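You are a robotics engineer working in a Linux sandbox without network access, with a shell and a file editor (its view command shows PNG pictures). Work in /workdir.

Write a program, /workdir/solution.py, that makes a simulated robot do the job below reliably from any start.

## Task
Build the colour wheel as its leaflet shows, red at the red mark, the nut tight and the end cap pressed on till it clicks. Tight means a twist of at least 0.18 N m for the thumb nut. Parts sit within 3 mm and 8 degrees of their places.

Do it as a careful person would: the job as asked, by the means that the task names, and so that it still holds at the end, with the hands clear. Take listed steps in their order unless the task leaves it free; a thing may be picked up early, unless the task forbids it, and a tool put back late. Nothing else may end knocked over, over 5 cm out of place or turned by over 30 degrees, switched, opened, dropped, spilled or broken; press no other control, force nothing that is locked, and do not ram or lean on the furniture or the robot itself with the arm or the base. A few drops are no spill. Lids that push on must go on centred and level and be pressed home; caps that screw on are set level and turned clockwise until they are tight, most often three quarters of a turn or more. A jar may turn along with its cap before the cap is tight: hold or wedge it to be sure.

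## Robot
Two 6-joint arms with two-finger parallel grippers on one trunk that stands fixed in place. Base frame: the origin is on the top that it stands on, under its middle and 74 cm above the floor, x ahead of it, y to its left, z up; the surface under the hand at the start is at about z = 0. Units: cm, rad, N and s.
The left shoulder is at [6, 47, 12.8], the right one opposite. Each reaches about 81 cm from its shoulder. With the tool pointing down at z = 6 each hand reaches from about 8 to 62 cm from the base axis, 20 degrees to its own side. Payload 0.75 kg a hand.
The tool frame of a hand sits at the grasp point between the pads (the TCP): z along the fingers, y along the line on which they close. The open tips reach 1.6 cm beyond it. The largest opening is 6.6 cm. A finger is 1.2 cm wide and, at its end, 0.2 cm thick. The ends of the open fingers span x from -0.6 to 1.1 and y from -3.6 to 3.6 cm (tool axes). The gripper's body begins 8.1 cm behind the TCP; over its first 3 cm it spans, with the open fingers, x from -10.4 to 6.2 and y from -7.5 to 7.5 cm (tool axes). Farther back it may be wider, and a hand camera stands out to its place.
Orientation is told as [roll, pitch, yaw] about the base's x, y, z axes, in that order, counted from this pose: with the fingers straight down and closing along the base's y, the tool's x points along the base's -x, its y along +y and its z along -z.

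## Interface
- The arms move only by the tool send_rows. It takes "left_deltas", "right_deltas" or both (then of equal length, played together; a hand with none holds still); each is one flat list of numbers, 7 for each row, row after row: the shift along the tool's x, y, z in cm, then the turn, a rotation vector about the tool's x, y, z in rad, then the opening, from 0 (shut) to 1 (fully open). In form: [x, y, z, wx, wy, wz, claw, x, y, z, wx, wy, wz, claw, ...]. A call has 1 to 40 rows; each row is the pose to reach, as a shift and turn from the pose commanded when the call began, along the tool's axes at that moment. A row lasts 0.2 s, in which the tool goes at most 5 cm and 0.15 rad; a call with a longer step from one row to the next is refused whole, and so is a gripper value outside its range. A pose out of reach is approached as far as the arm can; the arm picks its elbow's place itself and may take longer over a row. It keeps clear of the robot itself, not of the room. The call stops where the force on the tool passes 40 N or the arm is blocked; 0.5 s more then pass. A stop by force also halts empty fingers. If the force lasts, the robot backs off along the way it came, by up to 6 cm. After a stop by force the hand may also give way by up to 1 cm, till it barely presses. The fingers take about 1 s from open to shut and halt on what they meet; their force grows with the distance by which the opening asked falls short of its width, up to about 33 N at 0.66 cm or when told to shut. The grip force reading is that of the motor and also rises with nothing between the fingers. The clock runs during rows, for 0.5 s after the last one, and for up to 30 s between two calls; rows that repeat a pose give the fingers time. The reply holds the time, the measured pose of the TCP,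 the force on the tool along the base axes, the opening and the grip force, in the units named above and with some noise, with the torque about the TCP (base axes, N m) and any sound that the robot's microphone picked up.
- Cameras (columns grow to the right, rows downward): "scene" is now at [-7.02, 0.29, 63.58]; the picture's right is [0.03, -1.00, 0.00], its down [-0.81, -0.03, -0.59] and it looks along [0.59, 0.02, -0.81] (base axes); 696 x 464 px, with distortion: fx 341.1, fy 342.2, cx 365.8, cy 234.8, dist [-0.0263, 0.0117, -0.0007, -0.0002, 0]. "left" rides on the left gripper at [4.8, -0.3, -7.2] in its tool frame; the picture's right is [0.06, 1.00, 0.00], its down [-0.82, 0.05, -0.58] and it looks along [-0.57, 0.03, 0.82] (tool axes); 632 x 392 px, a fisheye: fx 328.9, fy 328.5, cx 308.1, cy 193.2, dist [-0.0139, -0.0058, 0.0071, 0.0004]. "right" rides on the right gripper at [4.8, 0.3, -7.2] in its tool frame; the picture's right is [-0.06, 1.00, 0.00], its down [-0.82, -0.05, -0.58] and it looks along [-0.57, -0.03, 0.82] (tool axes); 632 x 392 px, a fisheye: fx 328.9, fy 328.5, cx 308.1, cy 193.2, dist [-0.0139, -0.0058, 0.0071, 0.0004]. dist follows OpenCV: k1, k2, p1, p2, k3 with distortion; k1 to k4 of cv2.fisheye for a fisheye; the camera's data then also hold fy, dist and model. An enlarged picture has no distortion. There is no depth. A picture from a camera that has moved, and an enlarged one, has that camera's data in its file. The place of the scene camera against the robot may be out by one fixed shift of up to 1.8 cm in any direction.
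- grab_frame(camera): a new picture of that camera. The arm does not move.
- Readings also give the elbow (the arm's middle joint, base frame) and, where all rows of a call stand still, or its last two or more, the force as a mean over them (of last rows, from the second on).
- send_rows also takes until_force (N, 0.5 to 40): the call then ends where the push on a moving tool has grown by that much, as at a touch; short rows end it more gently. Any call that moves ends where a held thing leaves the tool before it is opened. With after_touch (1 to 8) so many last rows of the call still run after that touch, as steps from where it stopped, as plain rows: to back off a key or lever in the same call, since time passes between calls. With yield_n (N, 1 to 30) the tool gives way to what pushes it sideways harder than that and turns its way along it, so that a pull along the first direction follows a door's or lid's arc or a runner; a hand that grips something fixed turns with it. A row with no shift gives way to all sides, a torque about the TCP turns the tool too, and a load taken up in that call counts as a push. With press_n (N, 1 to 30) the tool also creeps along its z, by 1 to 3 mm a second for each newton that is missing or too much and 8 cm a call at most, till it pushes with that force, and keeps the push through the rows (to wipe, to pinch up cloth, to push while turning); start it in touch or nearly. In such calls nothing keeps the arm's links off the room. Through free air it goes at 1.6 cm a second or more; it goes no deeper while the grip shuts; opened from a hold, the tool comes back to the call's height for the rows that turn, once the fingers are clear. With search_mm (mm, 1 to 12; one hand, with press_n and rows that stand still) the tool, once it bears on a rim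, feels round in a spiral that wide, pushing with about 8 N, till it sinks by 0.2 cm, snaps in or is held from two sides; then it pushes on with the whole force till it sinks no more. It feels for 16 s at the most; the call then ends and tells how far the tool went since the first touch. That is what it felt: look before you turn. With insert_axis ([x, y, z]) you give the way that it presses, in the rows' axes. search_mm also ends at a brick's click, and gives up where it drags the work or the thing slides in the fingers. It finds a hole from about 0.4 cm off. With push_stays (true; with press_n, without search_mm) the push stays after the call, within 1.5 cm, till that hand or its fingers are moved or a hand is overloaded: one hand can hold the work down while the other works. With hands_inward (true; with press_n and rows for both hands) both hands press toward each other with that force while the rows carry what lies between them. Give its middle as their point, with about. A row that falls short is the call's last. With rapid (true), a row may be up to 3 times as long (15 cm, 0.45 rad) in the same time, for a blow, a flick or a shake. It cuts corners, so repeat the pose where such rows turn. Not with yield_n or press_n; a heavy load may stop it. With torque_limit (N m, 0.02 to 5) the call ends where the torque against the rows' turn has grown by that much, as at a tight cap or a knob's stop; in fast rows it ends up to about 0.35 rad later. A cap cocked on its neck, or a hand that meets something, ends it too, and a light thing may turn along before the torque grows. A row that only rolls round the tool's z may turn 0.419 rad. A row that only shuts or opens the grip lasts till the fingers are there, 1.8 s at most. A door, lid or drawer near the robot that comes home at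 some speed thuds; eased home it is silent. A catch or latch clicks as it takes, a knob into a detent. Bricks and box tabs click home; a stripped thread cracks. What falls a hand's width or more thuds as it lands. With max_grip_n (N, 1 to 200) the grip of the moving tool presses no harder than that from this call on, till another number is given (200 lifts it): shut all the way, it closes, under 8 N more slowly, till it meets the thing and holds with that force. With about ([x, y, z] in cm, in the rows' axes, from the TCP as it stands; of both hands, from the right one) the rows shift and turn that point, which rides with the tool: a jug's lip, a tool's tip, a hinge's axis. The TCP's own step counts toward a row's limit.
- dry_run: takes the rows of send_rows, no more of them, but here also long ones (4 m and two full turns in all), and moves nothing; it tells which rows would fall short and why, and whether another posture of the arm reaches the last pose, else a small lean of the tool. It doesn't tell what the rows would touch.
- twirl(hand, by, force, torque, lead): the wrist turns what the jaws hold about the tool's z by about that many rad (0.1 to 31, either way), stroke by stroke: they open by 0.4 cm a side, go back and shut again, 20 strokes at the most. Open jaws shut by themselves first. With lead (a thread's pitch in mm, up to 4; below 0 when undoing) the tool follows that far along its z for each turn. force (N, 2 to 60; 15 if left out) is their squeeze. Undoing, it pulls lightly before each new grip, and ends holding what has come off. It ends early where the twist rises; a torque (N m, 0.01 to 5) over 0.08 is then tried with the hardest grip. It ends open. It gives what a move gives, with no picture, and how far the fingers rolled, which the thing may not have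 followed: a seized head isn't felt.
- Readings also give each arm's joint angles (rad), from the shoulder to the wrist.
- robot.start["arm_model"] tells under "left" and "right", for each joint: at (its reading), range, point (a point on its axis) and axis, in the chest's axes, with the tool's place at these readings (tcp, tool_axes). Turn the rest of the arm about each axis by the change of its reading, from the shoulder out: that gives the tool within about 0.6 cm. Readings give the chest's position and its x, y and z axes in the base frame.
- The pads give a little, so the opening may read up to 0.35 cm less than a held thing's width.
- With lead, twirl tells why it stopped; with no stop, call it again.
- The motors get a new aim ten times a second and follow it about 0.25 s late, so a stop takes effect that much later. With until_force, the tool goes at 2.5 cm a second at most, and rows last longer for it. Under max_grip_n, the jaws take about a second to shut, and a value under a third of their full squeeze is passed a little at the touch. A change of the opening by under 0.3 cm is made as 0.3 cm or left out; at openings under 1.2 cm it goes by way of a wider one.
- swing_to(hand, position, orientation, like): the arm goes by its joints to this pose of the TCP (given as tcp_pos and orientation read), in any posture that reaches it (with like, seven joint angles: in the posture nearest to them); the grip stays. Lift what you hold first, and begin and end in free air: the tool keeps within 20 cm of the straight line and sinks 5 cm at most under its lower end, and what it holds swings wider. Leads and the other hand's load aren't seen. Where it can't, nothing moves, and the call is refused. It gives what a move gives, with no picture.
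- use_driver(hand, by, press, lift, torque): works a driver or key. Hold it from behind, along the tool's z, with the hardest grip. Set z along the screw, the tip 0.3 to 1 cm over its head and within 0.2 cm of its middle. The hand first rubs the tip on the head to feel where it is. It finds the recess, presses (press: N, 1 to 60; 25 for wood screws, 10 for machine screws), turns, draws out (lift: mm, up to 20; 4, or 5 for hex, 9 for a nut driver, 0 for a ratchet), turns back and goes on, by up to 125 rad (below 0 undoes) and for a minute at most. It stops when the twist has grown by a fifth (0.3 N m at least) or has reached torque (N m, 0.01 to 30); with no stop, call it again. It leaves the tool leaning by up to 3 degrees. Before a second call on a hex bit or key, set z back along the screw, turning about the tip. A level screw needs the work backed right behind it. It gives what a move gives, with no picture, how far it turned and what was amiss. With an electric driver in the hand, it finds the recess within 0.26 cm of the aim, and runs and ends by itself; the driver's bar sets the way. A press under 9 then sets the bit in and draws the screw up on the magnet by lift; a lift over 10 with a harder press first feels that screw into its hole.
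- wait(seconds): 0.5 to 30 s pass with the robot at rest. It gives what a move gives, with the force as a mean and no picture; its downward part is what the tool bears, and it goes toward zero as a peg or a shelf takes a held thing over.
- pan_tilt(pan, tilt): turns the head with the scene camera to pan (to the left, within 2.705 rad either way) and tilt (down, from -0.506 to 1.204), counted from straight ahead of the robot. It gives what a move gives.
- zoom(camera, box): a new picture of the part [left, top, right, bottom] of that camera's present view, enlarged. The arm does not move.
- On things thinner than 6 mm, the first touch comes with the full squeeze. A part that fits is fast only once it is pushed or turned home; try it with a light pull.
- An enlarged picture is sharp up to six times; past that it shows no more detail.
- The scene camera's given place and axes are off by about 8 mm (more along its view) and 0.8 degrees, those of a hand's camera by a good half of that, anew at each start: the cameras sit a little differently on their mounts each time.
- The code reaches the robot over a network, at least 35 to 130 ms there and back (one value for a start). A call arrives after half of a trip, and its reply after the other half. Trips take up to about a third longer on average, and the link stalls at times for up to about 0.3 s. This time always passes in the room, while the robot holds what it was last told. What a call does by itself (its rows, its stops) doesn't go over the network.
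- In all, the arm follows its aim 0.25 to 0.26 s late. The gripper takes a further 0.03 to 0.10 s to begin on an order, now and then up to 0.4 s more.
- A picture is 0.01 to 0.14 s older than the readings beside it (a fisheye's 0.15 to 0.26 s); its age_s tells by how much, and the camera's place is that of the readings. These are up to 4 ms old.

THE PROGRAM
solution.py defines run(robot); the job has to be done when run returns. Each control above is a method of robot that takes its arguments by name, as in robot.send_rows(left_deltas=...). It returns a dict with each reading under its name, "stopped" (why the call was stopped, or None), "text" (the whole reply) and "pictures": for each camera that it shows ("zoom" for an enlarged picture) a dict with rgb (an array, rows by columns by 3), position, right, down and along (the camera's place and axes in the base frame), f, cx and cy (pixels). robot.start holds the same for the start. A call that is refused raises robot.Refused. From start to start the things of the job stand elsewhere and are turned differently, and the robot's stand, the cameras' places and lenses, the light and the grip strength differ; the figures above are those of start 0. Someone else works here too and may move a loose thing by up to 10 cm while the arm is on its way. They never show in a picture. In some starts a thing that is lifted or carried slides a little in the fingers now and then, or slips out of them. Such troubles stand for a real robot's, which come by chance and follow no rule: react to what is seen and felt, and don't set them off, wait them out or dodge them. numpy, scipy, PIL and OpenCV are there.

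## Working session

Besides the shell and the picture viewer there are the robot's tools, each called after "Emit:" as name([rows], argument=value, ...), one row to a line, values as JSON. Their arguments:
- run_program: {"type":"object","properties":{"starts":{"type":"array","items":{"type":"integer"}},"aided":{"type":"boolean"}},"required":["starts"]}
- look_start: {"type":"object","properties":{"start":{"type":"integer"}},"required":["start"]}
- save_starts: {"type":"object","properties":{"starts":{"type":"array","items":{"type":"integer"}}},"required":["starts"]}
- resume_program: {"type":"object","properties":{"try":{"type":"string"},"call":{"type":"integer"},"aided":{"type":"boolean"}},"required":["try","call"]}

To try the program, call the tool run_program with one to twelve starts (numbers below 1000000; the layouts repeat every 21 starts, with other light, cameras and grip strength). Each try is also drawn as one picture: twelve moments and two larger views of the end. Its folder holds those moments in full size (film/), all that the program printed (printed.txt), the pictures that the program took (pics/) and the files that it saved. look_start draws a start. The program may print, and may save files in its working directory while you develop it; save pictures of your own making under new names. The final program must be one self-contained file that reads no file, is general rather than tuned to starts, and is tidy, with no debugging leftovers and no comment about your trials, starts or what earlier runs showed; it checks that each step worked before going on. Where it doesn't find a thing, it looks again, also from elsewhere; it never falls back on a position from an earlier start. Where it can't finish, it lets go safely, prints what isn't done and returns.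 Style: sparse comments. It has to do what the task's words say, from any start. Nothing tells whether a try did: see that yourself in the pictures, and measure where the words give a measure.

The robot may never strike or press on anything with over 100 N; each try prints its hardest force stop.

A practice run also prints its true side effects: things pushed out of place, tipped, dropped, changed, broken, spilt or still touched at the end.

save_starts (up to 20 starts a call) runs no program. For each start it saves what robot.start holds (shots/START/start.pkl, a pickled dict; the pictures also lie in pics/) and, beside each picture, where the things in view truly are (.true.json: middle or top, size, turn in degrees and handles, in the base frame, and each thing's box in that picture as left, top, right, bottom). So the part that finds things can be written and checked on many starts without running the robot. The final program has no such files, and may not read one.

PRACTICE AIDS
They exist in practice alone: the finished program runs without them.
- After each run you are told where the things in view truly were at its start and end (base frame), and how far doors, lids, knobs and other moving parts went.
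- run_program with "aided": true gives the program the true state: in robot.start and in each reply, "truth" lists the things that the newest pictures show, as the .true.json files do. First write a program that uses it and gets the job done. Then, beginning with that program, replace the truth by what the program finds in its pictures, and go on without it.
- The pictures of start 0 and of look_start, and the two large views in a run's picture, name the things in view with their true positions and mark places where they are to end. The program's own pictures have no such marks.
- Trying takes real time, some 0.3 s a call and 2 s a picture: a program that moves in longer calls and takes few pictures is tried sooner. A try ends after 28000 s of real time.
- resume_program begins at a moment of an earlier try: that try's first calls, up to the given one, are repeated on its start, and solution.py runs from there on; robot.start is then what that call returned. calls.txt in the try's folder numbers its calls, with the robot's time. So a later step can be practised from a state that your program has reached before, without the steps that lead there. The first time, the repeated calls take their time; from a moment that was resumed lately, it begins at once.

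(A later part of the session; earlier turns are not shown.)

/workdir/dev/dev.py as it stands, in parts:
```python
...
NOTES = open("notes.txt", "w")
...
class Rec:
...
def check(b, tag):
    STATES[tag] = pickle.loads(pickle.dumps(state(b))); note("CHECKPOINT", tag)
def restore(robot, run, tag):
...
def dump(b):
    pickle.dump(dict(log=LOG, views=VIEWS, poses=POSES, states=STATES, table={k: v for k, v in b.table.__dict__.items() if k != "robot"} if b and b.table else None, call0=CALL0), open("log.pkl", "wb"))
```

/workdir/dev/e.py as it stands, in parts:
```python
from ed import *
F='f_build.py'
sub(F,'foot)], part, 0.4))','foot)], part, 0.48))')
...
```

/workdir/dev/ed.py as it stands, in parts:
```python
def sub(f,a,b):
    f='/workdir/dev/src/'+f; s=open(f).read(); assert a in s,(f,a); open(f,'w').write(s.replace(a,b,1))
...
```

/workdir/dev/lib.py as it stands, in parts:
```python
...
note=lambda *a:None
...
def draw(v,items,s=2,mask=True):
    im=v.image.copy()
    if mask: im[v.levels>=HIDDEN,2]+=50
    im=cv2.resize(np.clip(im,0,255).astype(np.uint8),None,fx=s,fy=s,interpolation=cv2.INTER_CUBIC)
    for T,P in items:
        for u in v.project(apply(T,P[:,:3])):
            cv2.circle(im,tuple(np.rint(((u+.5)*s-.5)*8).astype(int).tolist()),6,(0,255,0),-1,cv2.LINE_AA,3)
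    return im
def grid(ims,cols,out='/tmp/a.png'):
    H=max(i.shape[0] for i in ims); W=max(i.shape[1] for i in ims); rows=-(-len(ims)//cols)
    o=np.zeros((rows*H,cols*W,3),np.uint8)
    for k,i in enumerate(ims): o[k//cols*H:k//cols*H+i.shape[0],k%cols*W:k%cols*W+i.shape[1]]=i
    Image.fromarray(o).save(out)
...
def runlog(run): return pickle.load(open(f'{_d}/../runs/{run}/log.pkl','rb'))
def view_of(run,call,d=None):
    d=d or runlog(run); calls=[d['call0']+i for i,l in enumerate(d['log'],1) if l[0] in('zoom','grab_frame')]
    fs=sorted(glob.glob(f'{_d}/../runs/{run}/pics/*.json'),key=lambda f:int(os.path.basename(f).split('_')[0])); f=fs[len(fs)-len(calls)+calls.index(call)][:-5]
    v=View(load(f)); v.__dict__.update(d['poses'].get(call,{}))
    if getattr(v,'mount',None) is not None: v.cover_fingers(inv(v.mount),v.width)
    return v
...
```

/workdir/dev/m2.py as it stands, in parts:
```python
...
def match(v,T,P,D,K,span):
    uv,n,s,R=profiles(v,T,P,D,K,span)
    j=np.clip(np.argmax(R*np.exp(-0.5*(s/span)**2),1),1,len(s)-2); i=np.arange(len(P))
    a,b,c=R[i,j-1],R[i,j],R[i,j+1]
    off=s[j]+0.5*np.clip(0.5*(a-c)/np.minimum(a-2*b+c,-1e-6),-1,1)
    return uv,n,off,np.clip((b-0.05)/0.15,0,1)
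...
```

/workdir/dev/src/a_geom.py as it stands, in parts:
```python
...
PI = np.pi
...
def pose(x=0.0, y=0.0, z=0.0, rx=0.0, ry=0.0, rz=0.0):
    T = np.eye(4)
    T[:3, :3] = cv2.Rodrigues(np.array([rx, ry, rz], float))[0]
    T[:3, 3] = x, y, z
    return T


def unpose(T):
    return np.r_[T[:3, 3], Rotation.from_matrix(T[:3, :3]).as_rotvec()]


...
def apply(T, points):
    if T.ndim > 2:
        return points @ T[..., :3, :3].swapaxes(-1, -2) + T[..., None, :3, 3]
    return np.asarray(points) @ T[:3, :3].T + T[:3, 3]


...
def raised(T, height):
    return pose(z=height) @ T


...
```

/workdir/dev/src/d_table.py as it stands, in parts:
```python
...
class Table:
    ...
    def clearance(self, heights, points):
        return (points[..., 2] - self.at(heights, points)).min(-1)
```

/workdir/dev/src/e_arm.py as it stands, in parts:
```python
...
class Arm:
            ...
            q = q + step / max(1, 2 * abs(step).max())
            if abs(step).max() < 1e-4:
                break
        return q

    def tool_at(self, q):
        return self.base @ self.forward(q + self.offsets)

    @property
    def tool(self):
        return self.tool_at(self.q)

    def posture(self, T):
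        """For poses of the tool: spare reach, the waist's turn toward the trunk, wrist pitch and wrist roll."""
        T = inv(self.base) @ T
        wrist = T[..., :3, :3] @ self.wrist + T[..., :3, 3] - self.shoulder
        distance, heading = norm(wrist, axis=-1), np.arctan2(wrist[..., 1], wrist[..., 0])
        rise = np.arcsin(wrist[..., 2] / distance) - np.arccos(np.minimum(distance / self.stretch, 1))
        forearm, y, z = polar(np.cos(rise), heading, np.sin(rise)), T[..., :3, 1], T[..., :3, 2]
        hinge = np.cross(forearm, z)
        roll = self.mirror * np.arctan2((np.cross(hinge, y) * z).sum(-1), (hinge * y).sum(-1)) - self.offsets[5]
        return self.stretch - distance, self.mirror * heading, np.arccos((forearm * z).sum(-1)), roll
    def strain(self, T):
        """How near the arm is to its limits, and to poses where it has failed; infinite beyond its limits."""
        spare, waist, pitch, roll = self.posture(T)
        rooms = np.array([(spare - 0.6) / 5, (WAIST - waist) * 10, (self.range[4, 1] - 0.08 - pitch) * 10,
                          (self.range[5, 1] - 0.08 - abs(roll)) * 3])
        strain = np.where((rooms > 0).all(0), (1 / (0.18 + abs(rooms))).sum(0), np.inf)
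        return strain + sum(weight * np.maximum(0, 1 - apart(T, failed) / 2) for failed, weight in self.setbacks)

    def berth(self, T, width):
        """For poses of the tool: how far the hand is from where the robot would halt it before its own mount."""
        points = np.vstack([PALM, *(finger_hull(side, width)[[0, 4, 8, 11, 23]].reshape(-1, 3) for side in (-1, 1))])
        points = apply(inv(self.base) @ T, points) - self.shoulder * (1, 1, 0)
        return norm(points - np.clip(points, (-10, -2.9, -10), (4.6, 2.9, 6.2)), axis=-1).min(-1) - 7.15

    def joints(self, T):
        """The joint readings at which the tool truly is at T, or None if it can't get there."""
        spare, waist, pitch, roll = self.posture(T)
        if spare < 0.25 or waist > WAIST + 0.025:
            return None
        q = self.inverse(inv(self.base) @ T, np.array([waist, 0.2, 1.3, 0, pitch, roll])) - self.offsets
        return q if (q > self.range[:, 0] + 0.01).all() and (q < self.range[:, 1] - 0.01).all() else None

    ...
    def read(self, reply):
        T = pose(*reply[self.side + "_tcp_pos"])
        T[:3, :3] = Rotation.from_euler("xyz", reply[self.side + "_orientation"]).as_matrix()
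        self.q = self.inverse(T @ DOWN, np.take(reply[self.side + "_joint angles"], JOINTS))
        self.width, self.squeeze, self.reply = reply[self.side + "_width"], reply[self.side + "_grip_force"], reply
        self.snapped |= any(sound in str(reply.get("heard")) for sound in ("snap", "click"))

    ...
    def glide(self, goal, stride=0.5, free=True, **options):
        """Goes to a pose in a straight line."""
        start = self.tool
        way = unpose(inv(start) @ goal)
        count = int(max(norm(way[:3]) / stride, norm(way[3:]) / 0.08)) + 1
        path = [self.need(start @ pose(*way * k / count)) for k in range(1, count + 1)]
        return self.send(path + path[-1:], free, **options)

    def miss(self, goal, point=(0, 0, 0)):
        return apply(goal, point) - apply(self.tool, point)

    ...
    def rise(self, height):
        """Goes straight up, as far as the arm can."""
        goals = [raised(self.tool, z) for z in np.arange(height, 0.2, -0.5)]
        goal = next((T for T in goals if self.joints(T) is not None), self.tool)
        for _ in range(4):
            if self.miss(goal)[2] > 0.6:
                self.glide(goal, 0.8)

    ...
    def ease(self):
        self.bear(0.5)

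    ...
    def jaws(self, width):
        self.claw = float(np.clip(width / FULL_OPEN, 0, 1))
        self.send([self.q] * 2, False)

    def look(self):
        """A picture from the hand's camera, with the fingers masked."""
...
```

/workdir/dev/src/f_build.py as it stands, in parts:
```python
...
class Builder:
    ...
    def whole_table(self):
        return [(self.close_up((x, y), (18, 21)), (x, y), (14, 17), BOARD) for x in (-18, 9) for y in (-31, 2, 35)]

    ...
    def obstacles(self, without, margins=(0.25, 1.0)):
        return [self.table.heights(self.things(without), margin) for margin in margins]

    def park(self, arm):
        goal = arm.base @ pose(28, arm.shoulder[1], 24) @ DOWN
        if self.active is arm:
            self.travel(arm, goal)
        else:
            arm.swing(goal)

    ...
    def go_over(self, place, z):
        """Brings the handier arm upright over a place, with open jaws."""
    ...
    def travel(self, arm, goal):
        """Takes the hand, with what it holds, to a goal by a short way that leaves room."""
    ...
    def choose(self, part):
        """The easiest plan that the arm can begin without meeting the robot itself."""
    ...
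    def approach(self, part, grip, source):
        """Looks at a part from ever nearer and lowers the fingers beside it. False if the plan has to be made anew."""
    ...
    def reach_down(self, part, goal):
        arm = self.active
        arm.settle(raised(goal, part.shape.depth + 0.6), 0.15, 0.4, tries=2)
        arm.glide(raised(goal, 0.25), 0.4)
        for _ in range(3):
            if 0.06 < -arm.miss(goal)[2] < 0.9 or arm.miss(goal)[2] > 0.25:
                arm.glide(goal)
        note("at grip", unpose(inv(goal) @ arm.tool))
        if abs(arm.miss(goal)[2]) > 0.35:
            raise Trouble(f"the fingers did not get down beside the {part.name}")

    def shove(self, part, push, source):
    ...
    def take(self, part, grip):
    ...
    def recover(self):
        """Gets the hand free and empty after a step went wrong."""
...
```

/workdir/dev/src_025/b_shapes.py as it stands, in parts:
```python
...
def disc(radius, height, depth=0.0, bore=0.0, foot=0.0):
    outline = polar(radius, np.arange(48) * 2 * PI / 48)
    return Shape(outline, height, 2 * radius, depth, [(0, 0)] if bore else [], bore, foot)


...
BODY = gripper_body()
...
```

```bash
cd /workdir/dev && grep -E "DROP|TROUB|Error|line" ../runs/027_start8/notes.txt; ls ../runs/027_start8/pics | tail -3; python - <<'E'
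from lib import *
d=runlog('027_start8'); n=d['call0']+len(d['log'])
grid([draw(view_of('027_start8',n,d),[],1)],1)
E
```

```text
#429 DROPPED hub [-1.73  3.27 15.42]
#429 TROUBLE dropped
#449 DROPPED pointer [ 4.38  0.06 12.37]
#449 TROUBLE dropped
#465 DROPPED collar [-0.01  0.42 11.23]
#465 TROUBLE dropped
#480 DROPPED thumb nut [ 6.38 -4.2  11.59]
#480 TROUBLE dropped
#498 DROPPED end cap [ 1.09  0.76 12.05]
#498 TROUBLE dropped
559_zoom.png
560_zoom.json
560_zoom.png
```

View /tmp/a.png

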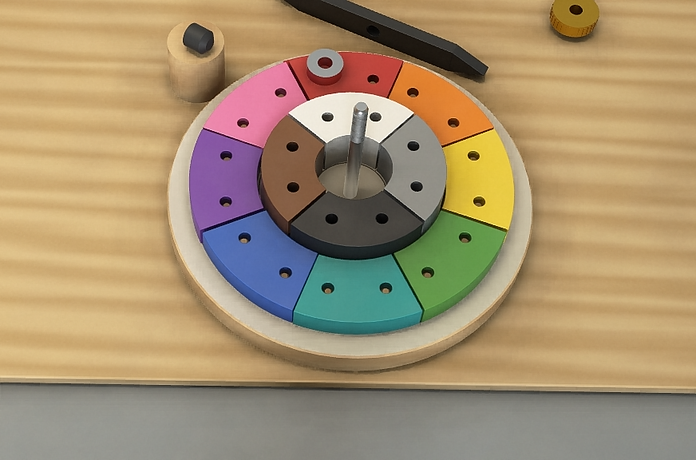

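```bash
cd /workdir/dev && cp -r src src_026 && python - <<'E'
from ed import *
sub('f_build.py',"""        for _ in range(3):
            if 0.06 < -arm.miss(goal)[2] < 0.9 or arm.miss(goal)[2] > 0.25:
                arm.glide(goal)
        note("at grip", unpose(inv(goal) @ arm.tool))
""","""        for _ in range(3):
            if (0.06 < -arm.miss(goal)[2] < 0.9 or arm.miss(goal)[2] > 0.25) and arm.push < 10:
                arm.glide(goal)
        note("at grip", unpose(inv(goal) @ arm.tool), arm.push)
        if arm.push > 10:
            arm.ease()
""")
sub('e_arm.py',"""    @property
    def twist(self):""","""    @property
    def push(self):
        return self.reply[self.side + "_ft_force"][2]

    @property
    def twist(self):""")
E
python - <<'E'
from lib import *
import re
F=[]
for r in sorted(glob.glob('../runs/02[456]*')):
    d=runlog(r[8:]); side=None
    print(r,np.round(d['table']['spans'],1).tolist(), np.round(unpose(inv(d['states']['ready']['arms'][0]['base']))[:2],1))
    for l in open(r+'/notes.txt'):
        m=re.match(r'#(\d+) plan (\D+) [\d.]+ (\w+)',l)
        if m: side=m[3]
        m=re.match(r'#(\d+) at grip',l)
        if m:
            for k in (0,1):
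                rep=d['log'][int(m[1])-1-k][2]
                if side+'_ft_force' in rep: F.append(rep[side+'_ft_force'][2])
print(np.percentile(F,[0,1,5,25,50,75,95,98,99,100]), sorted(F)[-12:])
E
cat > x4.py <<'E'
RUN, TAG = "026_start8", 7
JOBS = [(8, "x", 1), (9, "x", -1), (11, "y", 1), (12, "y", 1), (14, "y", -1), (15, "y", -1), (16, "y", -1)]
exec(open("/workdir/dev/tip.py").read())
E
cat > tip.py <<'E'
def tip_over(b, axis, sign, rng):
    arm, part = b.active, b.held
    heights = b.obstacles(part)
    spots = b.spots(disc(5, 1), heights[1])
    best = []
    for spot in spots[rng.permutation(len(spots))[:60]]:
        for yaw in np.arange(12) * PI / 6:
            T = spot @ pose(rz=yaw) @ pose(**{"r" + axis: sign * 1.25})
            T = raised(T, 2.5)
            tool = T @ inv(b.hold)
            lift = max(0, 0.8 - b.table.clearance(heights[1], apply(tool, BODY)))
            tool = raised(tool, lift)
            cost = arm.strain(tool) + 3 * lift + 3 * max(0, 3 - arm.berth(tool, 6.6)) + 0.3 * norm(spot[:2, 3] - (0, 20 * np.sign(arm.shoulder[1])))
            if cost < np.inf and arm.joints(tool) is not None and arm.joints(raised(tool, 5)) is not None:
                best.append((cost + rng.uniform(0, 3), tool, spot, lift))
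    for cost, tool, spot, lift in sorted(best, key=first)[:5]:
        try:
            b.travel(arm, raised(tool, 4)); break
        except Trouble as t:
            note("TROUBLE", t)
    arm.glide(tool)
    note("TIPPING", part.name, unpose(arm.tool @ b.hold), lift)
    arm.jaws(part.shape.width + 2.5)
    arm.glide(arm.tool @ pose(z=-2.5))
    arm.rise(4)
    b.held = None
    part.lies = spot
def run(robot):
    b = restore(Rec(robot), RUN, TAG)
    rng = np.random.default_rng(int(time.time()))
    try:
        for i, axis, sign in JOBS:
            part = b.parts[i]
            for _ in range(4):
                try:
                    grip, source, target, then = b.choose(part)
                    if b.approach(part, grip, source):
                        b.take(part, grip); tip_over(b, axis, sign, rng); break
                except Trouble as t:
                    note("TROUBLE", t); b.recover()
        b.park(b.active)
        b.whole_table()
        for i, _, _ in JOBS:
            try:
                c = b.parts[i].lies[:2, 3]
                b.go_over(c, 5.5).look(); note("VIEW", i, c)
                b.parts[i].lies = None
            except Trouble as t:
                note("TROUBLE", t)
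        b.park(b.active)
        check(b, "tipped")
    except Exception:
        traceback.print_exc(file=NOTES)
    dump(b); NOTES.flush()
E
./build.sh x4.py
```

```text
../runs/024_start17 [[21.5, 54.5], [-47.5, 37.0]] [33.1 -5.4]
../runs/024_start2 [[21.0, 54.5], [-46.5, 38.0]] [32.4 -4.3]
../runs/024_start6 [[20.0, 53.0], [-47.5, 36.5]] [31.7 -5.1]
../runs/024_start9 [[19.5, 53.0], [-42.0, 42.5]] [31.4  0.3]
../runs/025_start10 [[20.5, 54.0], [-47.0, 37.5]] [32.3 -4.5]
../runs/025_start11 [[20.5, 53.5], [-47.0, 37.5]] [32.  -4.7]
../runs/025_start12 [[20.5, 53.5], [-47.0, 37.5]] [31.8 -4.7]
../runs/025_start15 [[20.0, 53.5], [-46.0, 38.5]] [31.8 -4. ]
../runs/025_start23 [[21.0, 54.0], [-46.5, 38.0]] [32.4 -4.3]
../runs/026_start13 [[21.5, 54.5], [-42.0, 42.5]] [32.9  0.1]
../runs/026_start14 [[20.5, 53.5], [-47.0, 38.0]] [32.  -4.5]
../runs/026_start16 [[20.0, 53.0], [-46.0, 38.5]] [31.4 -4. ]
../runs/026_start18 [[20.0, 53.0], [-46.0, 38.5]] [31.4 -3.8]
../runs/026_start19 [[20.5, 53.5], [-47.0, 37.0]] [32.1 -4.9]
../runs/026_start8 [[21.5, 54.5], [-47.5, 37.0]] [33.  -5.2]
[-2.8   -2.089 -0.7    1.6    2.4    2.9    3.6    4.     7.445 25.1  ] [4.1, 4.2, 4.3, 6.4, 7.0, 7.5, 7.9, 11.0, 11.1, 11.3, 21.9, 25.1]
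```

Emit:
resume_program(try="026_start8", call=284)

```text
start 8: the program ran to its end; ended at 812 s after 178 calls; force stops 0; side effects: none; picture: runs/028_start8/film.png
truly, at the start (base frame, cm): red colour block middle [21.2, -31.5, 1.7], turned -66.0 degrees; orange colour block middle [33.5, -40.7, 1.7], turned -100.0 degrees; yellow colour block middle [18.9, 22.4, 1.4], turned 2.0 degrees; green colour block middle [33.5, 19.3, 1.7], turned -80.0 degrees; teal colour block middle [33.5, -28.7, 1.7], turned -82.0 degrees; blue colour block middle [19.5, 30.1, 1.4], turned 10.0 degrees; purple colour block middle [21.8, -39.7, 1.7], turned 171.0 degrees; pink colour block middle [33.6, 32.7, 1.7], turned -11.0 degrees; white shade block middle [43.5, 11.3, 2.3], turned -83.0 degrees; grey shade block middle [44.3, -36.7, 2.3], turned -67.0 degrees; black shade block middle [48.5, 33.9, 2.3], turned -151.0 degrees; brown shade block middle [41.9, -26.7, 2.3], turned -83.0 degrees; wooden hub middle [48.7, 9.8, 2.8], turned -90.0 degrees; pointer middle [49.2, -4.7, 1.3], turned -87.0 degrees; steel collar middle [49.1, -16.8, 1.3], turned -97.0 degrees; thumb nut middle [51.0, -27.0, 1.6], turned 155.0 degrees
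truly, at the end (base frame, cm): red colour block middle [39.6, -4.6, 3.5], turned -89.0 degrees; orange colour block middle [37.5, -9.7, 3.5], turned -133.0 degrees; yellow colour block middle [32.5, -12.0, 3.5], turned -178.0 degrees; green colour block middle [27.3, -9.9, 3.5], turned 137.0 degrees; teal colour block middle [25.1, -4.9, 3.5], turned 91.0 degrees; blue colour block middle [27.1, 0.2, 3.5], turned 46.0 degrees; purple colour block middle [32.2, 2.5, 3.5], turned 1.0 degrees; pink colour block middle [37.3, 0.5, 3.5], turned -44.0 degrees; white shade block middle [30.6, 13.8, 2.3], turned -144.0 degrees; grey shade block middle [30.8, -24.4, 2.3], turned 118.0 degrees; black shade block middle [48.5, 33.9, 2.3], turned -151.0 degrees; brown shade block middle [44.0, -26.5, 2.3], turned -133.0 degrees; wooden hub middle [30.0, 26.4, 2.6], turned -1.0 degrees; pointer middle [49.2, -4.7, 1.3], turned -87.0 degrees; steel collar middle [11.7, -19.8, 1.0], turned 26.0 degrees; thumb nut middle [13.4, -9.0, 0.7], turned -168.0 degrees
```

```bash
cd /workdir/dev && grep -E "TIPP|TROUB|Error|line|VIEW|CHECK" ../runs/028_start8/notes.txt; cat > vv.py <<'E'
from lib import *
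import re
run=sys.argv[1]; d=runlog(run)
calls=[int(l[1:].split()[0]) for l in open(f'../runs/{run}/notes.txt') if ' VIEW ' in l]
z=[d['call0']+i for i,l in enumerate(d['log'],1) if l[0]=='zoom'][-6:]
grid([draw(view_of(run,c,d),[],1,False) for c in calls],3,'/tmp/a.png')
grid([draw(view_of(run,c,d),[],1,False) for c in z],3,'/tmp/b.png')
E
python vv.py 028_start8
```

```text
#302 TIPPING white block [  -1.78   19.15    3.     24.48  -89.64 -124.19] 2.26
#322 TIPPING grey block [ -1.85 -20.     2.44 -42.33 -73.07 101.64] 1.79
#328 TROUBLE the right hand was stopped on its way
#344 TIPPING brown block [   9.99  -23.03    5.43   73.29   42.69 -101.78] 4.86
#363 TIPPING hub [ -1.84  28.13   1.72 -55.73  55.49  77.23] 1.04
#382 TIPPING collar [-19.97 -14.07   2.17  73.18 -42.52 101.69] 2.58
#400 TIPPING thumb nut [-18.17  -4.95   3.15  73.41 -42.39 101.37] 3.42
#420 TIPPING end cap [   8.12   16.      5.13  -73.08  -42.46 -101.78] 4.29
#434 VIEW 8 [-2. 19.]
#439 VIEW 9 [ -2. -20.]
#442 VIEW 11 [ 10. -23.]
#447 VIEW 12 [-2. 28.]
#452 VIEW 14 [-20. -14.]
#455 VIEW 15 [-18.  -5.]
#460 VIEW 16 [ 8. 16.]
#462 CHECKPOINT tipped
```

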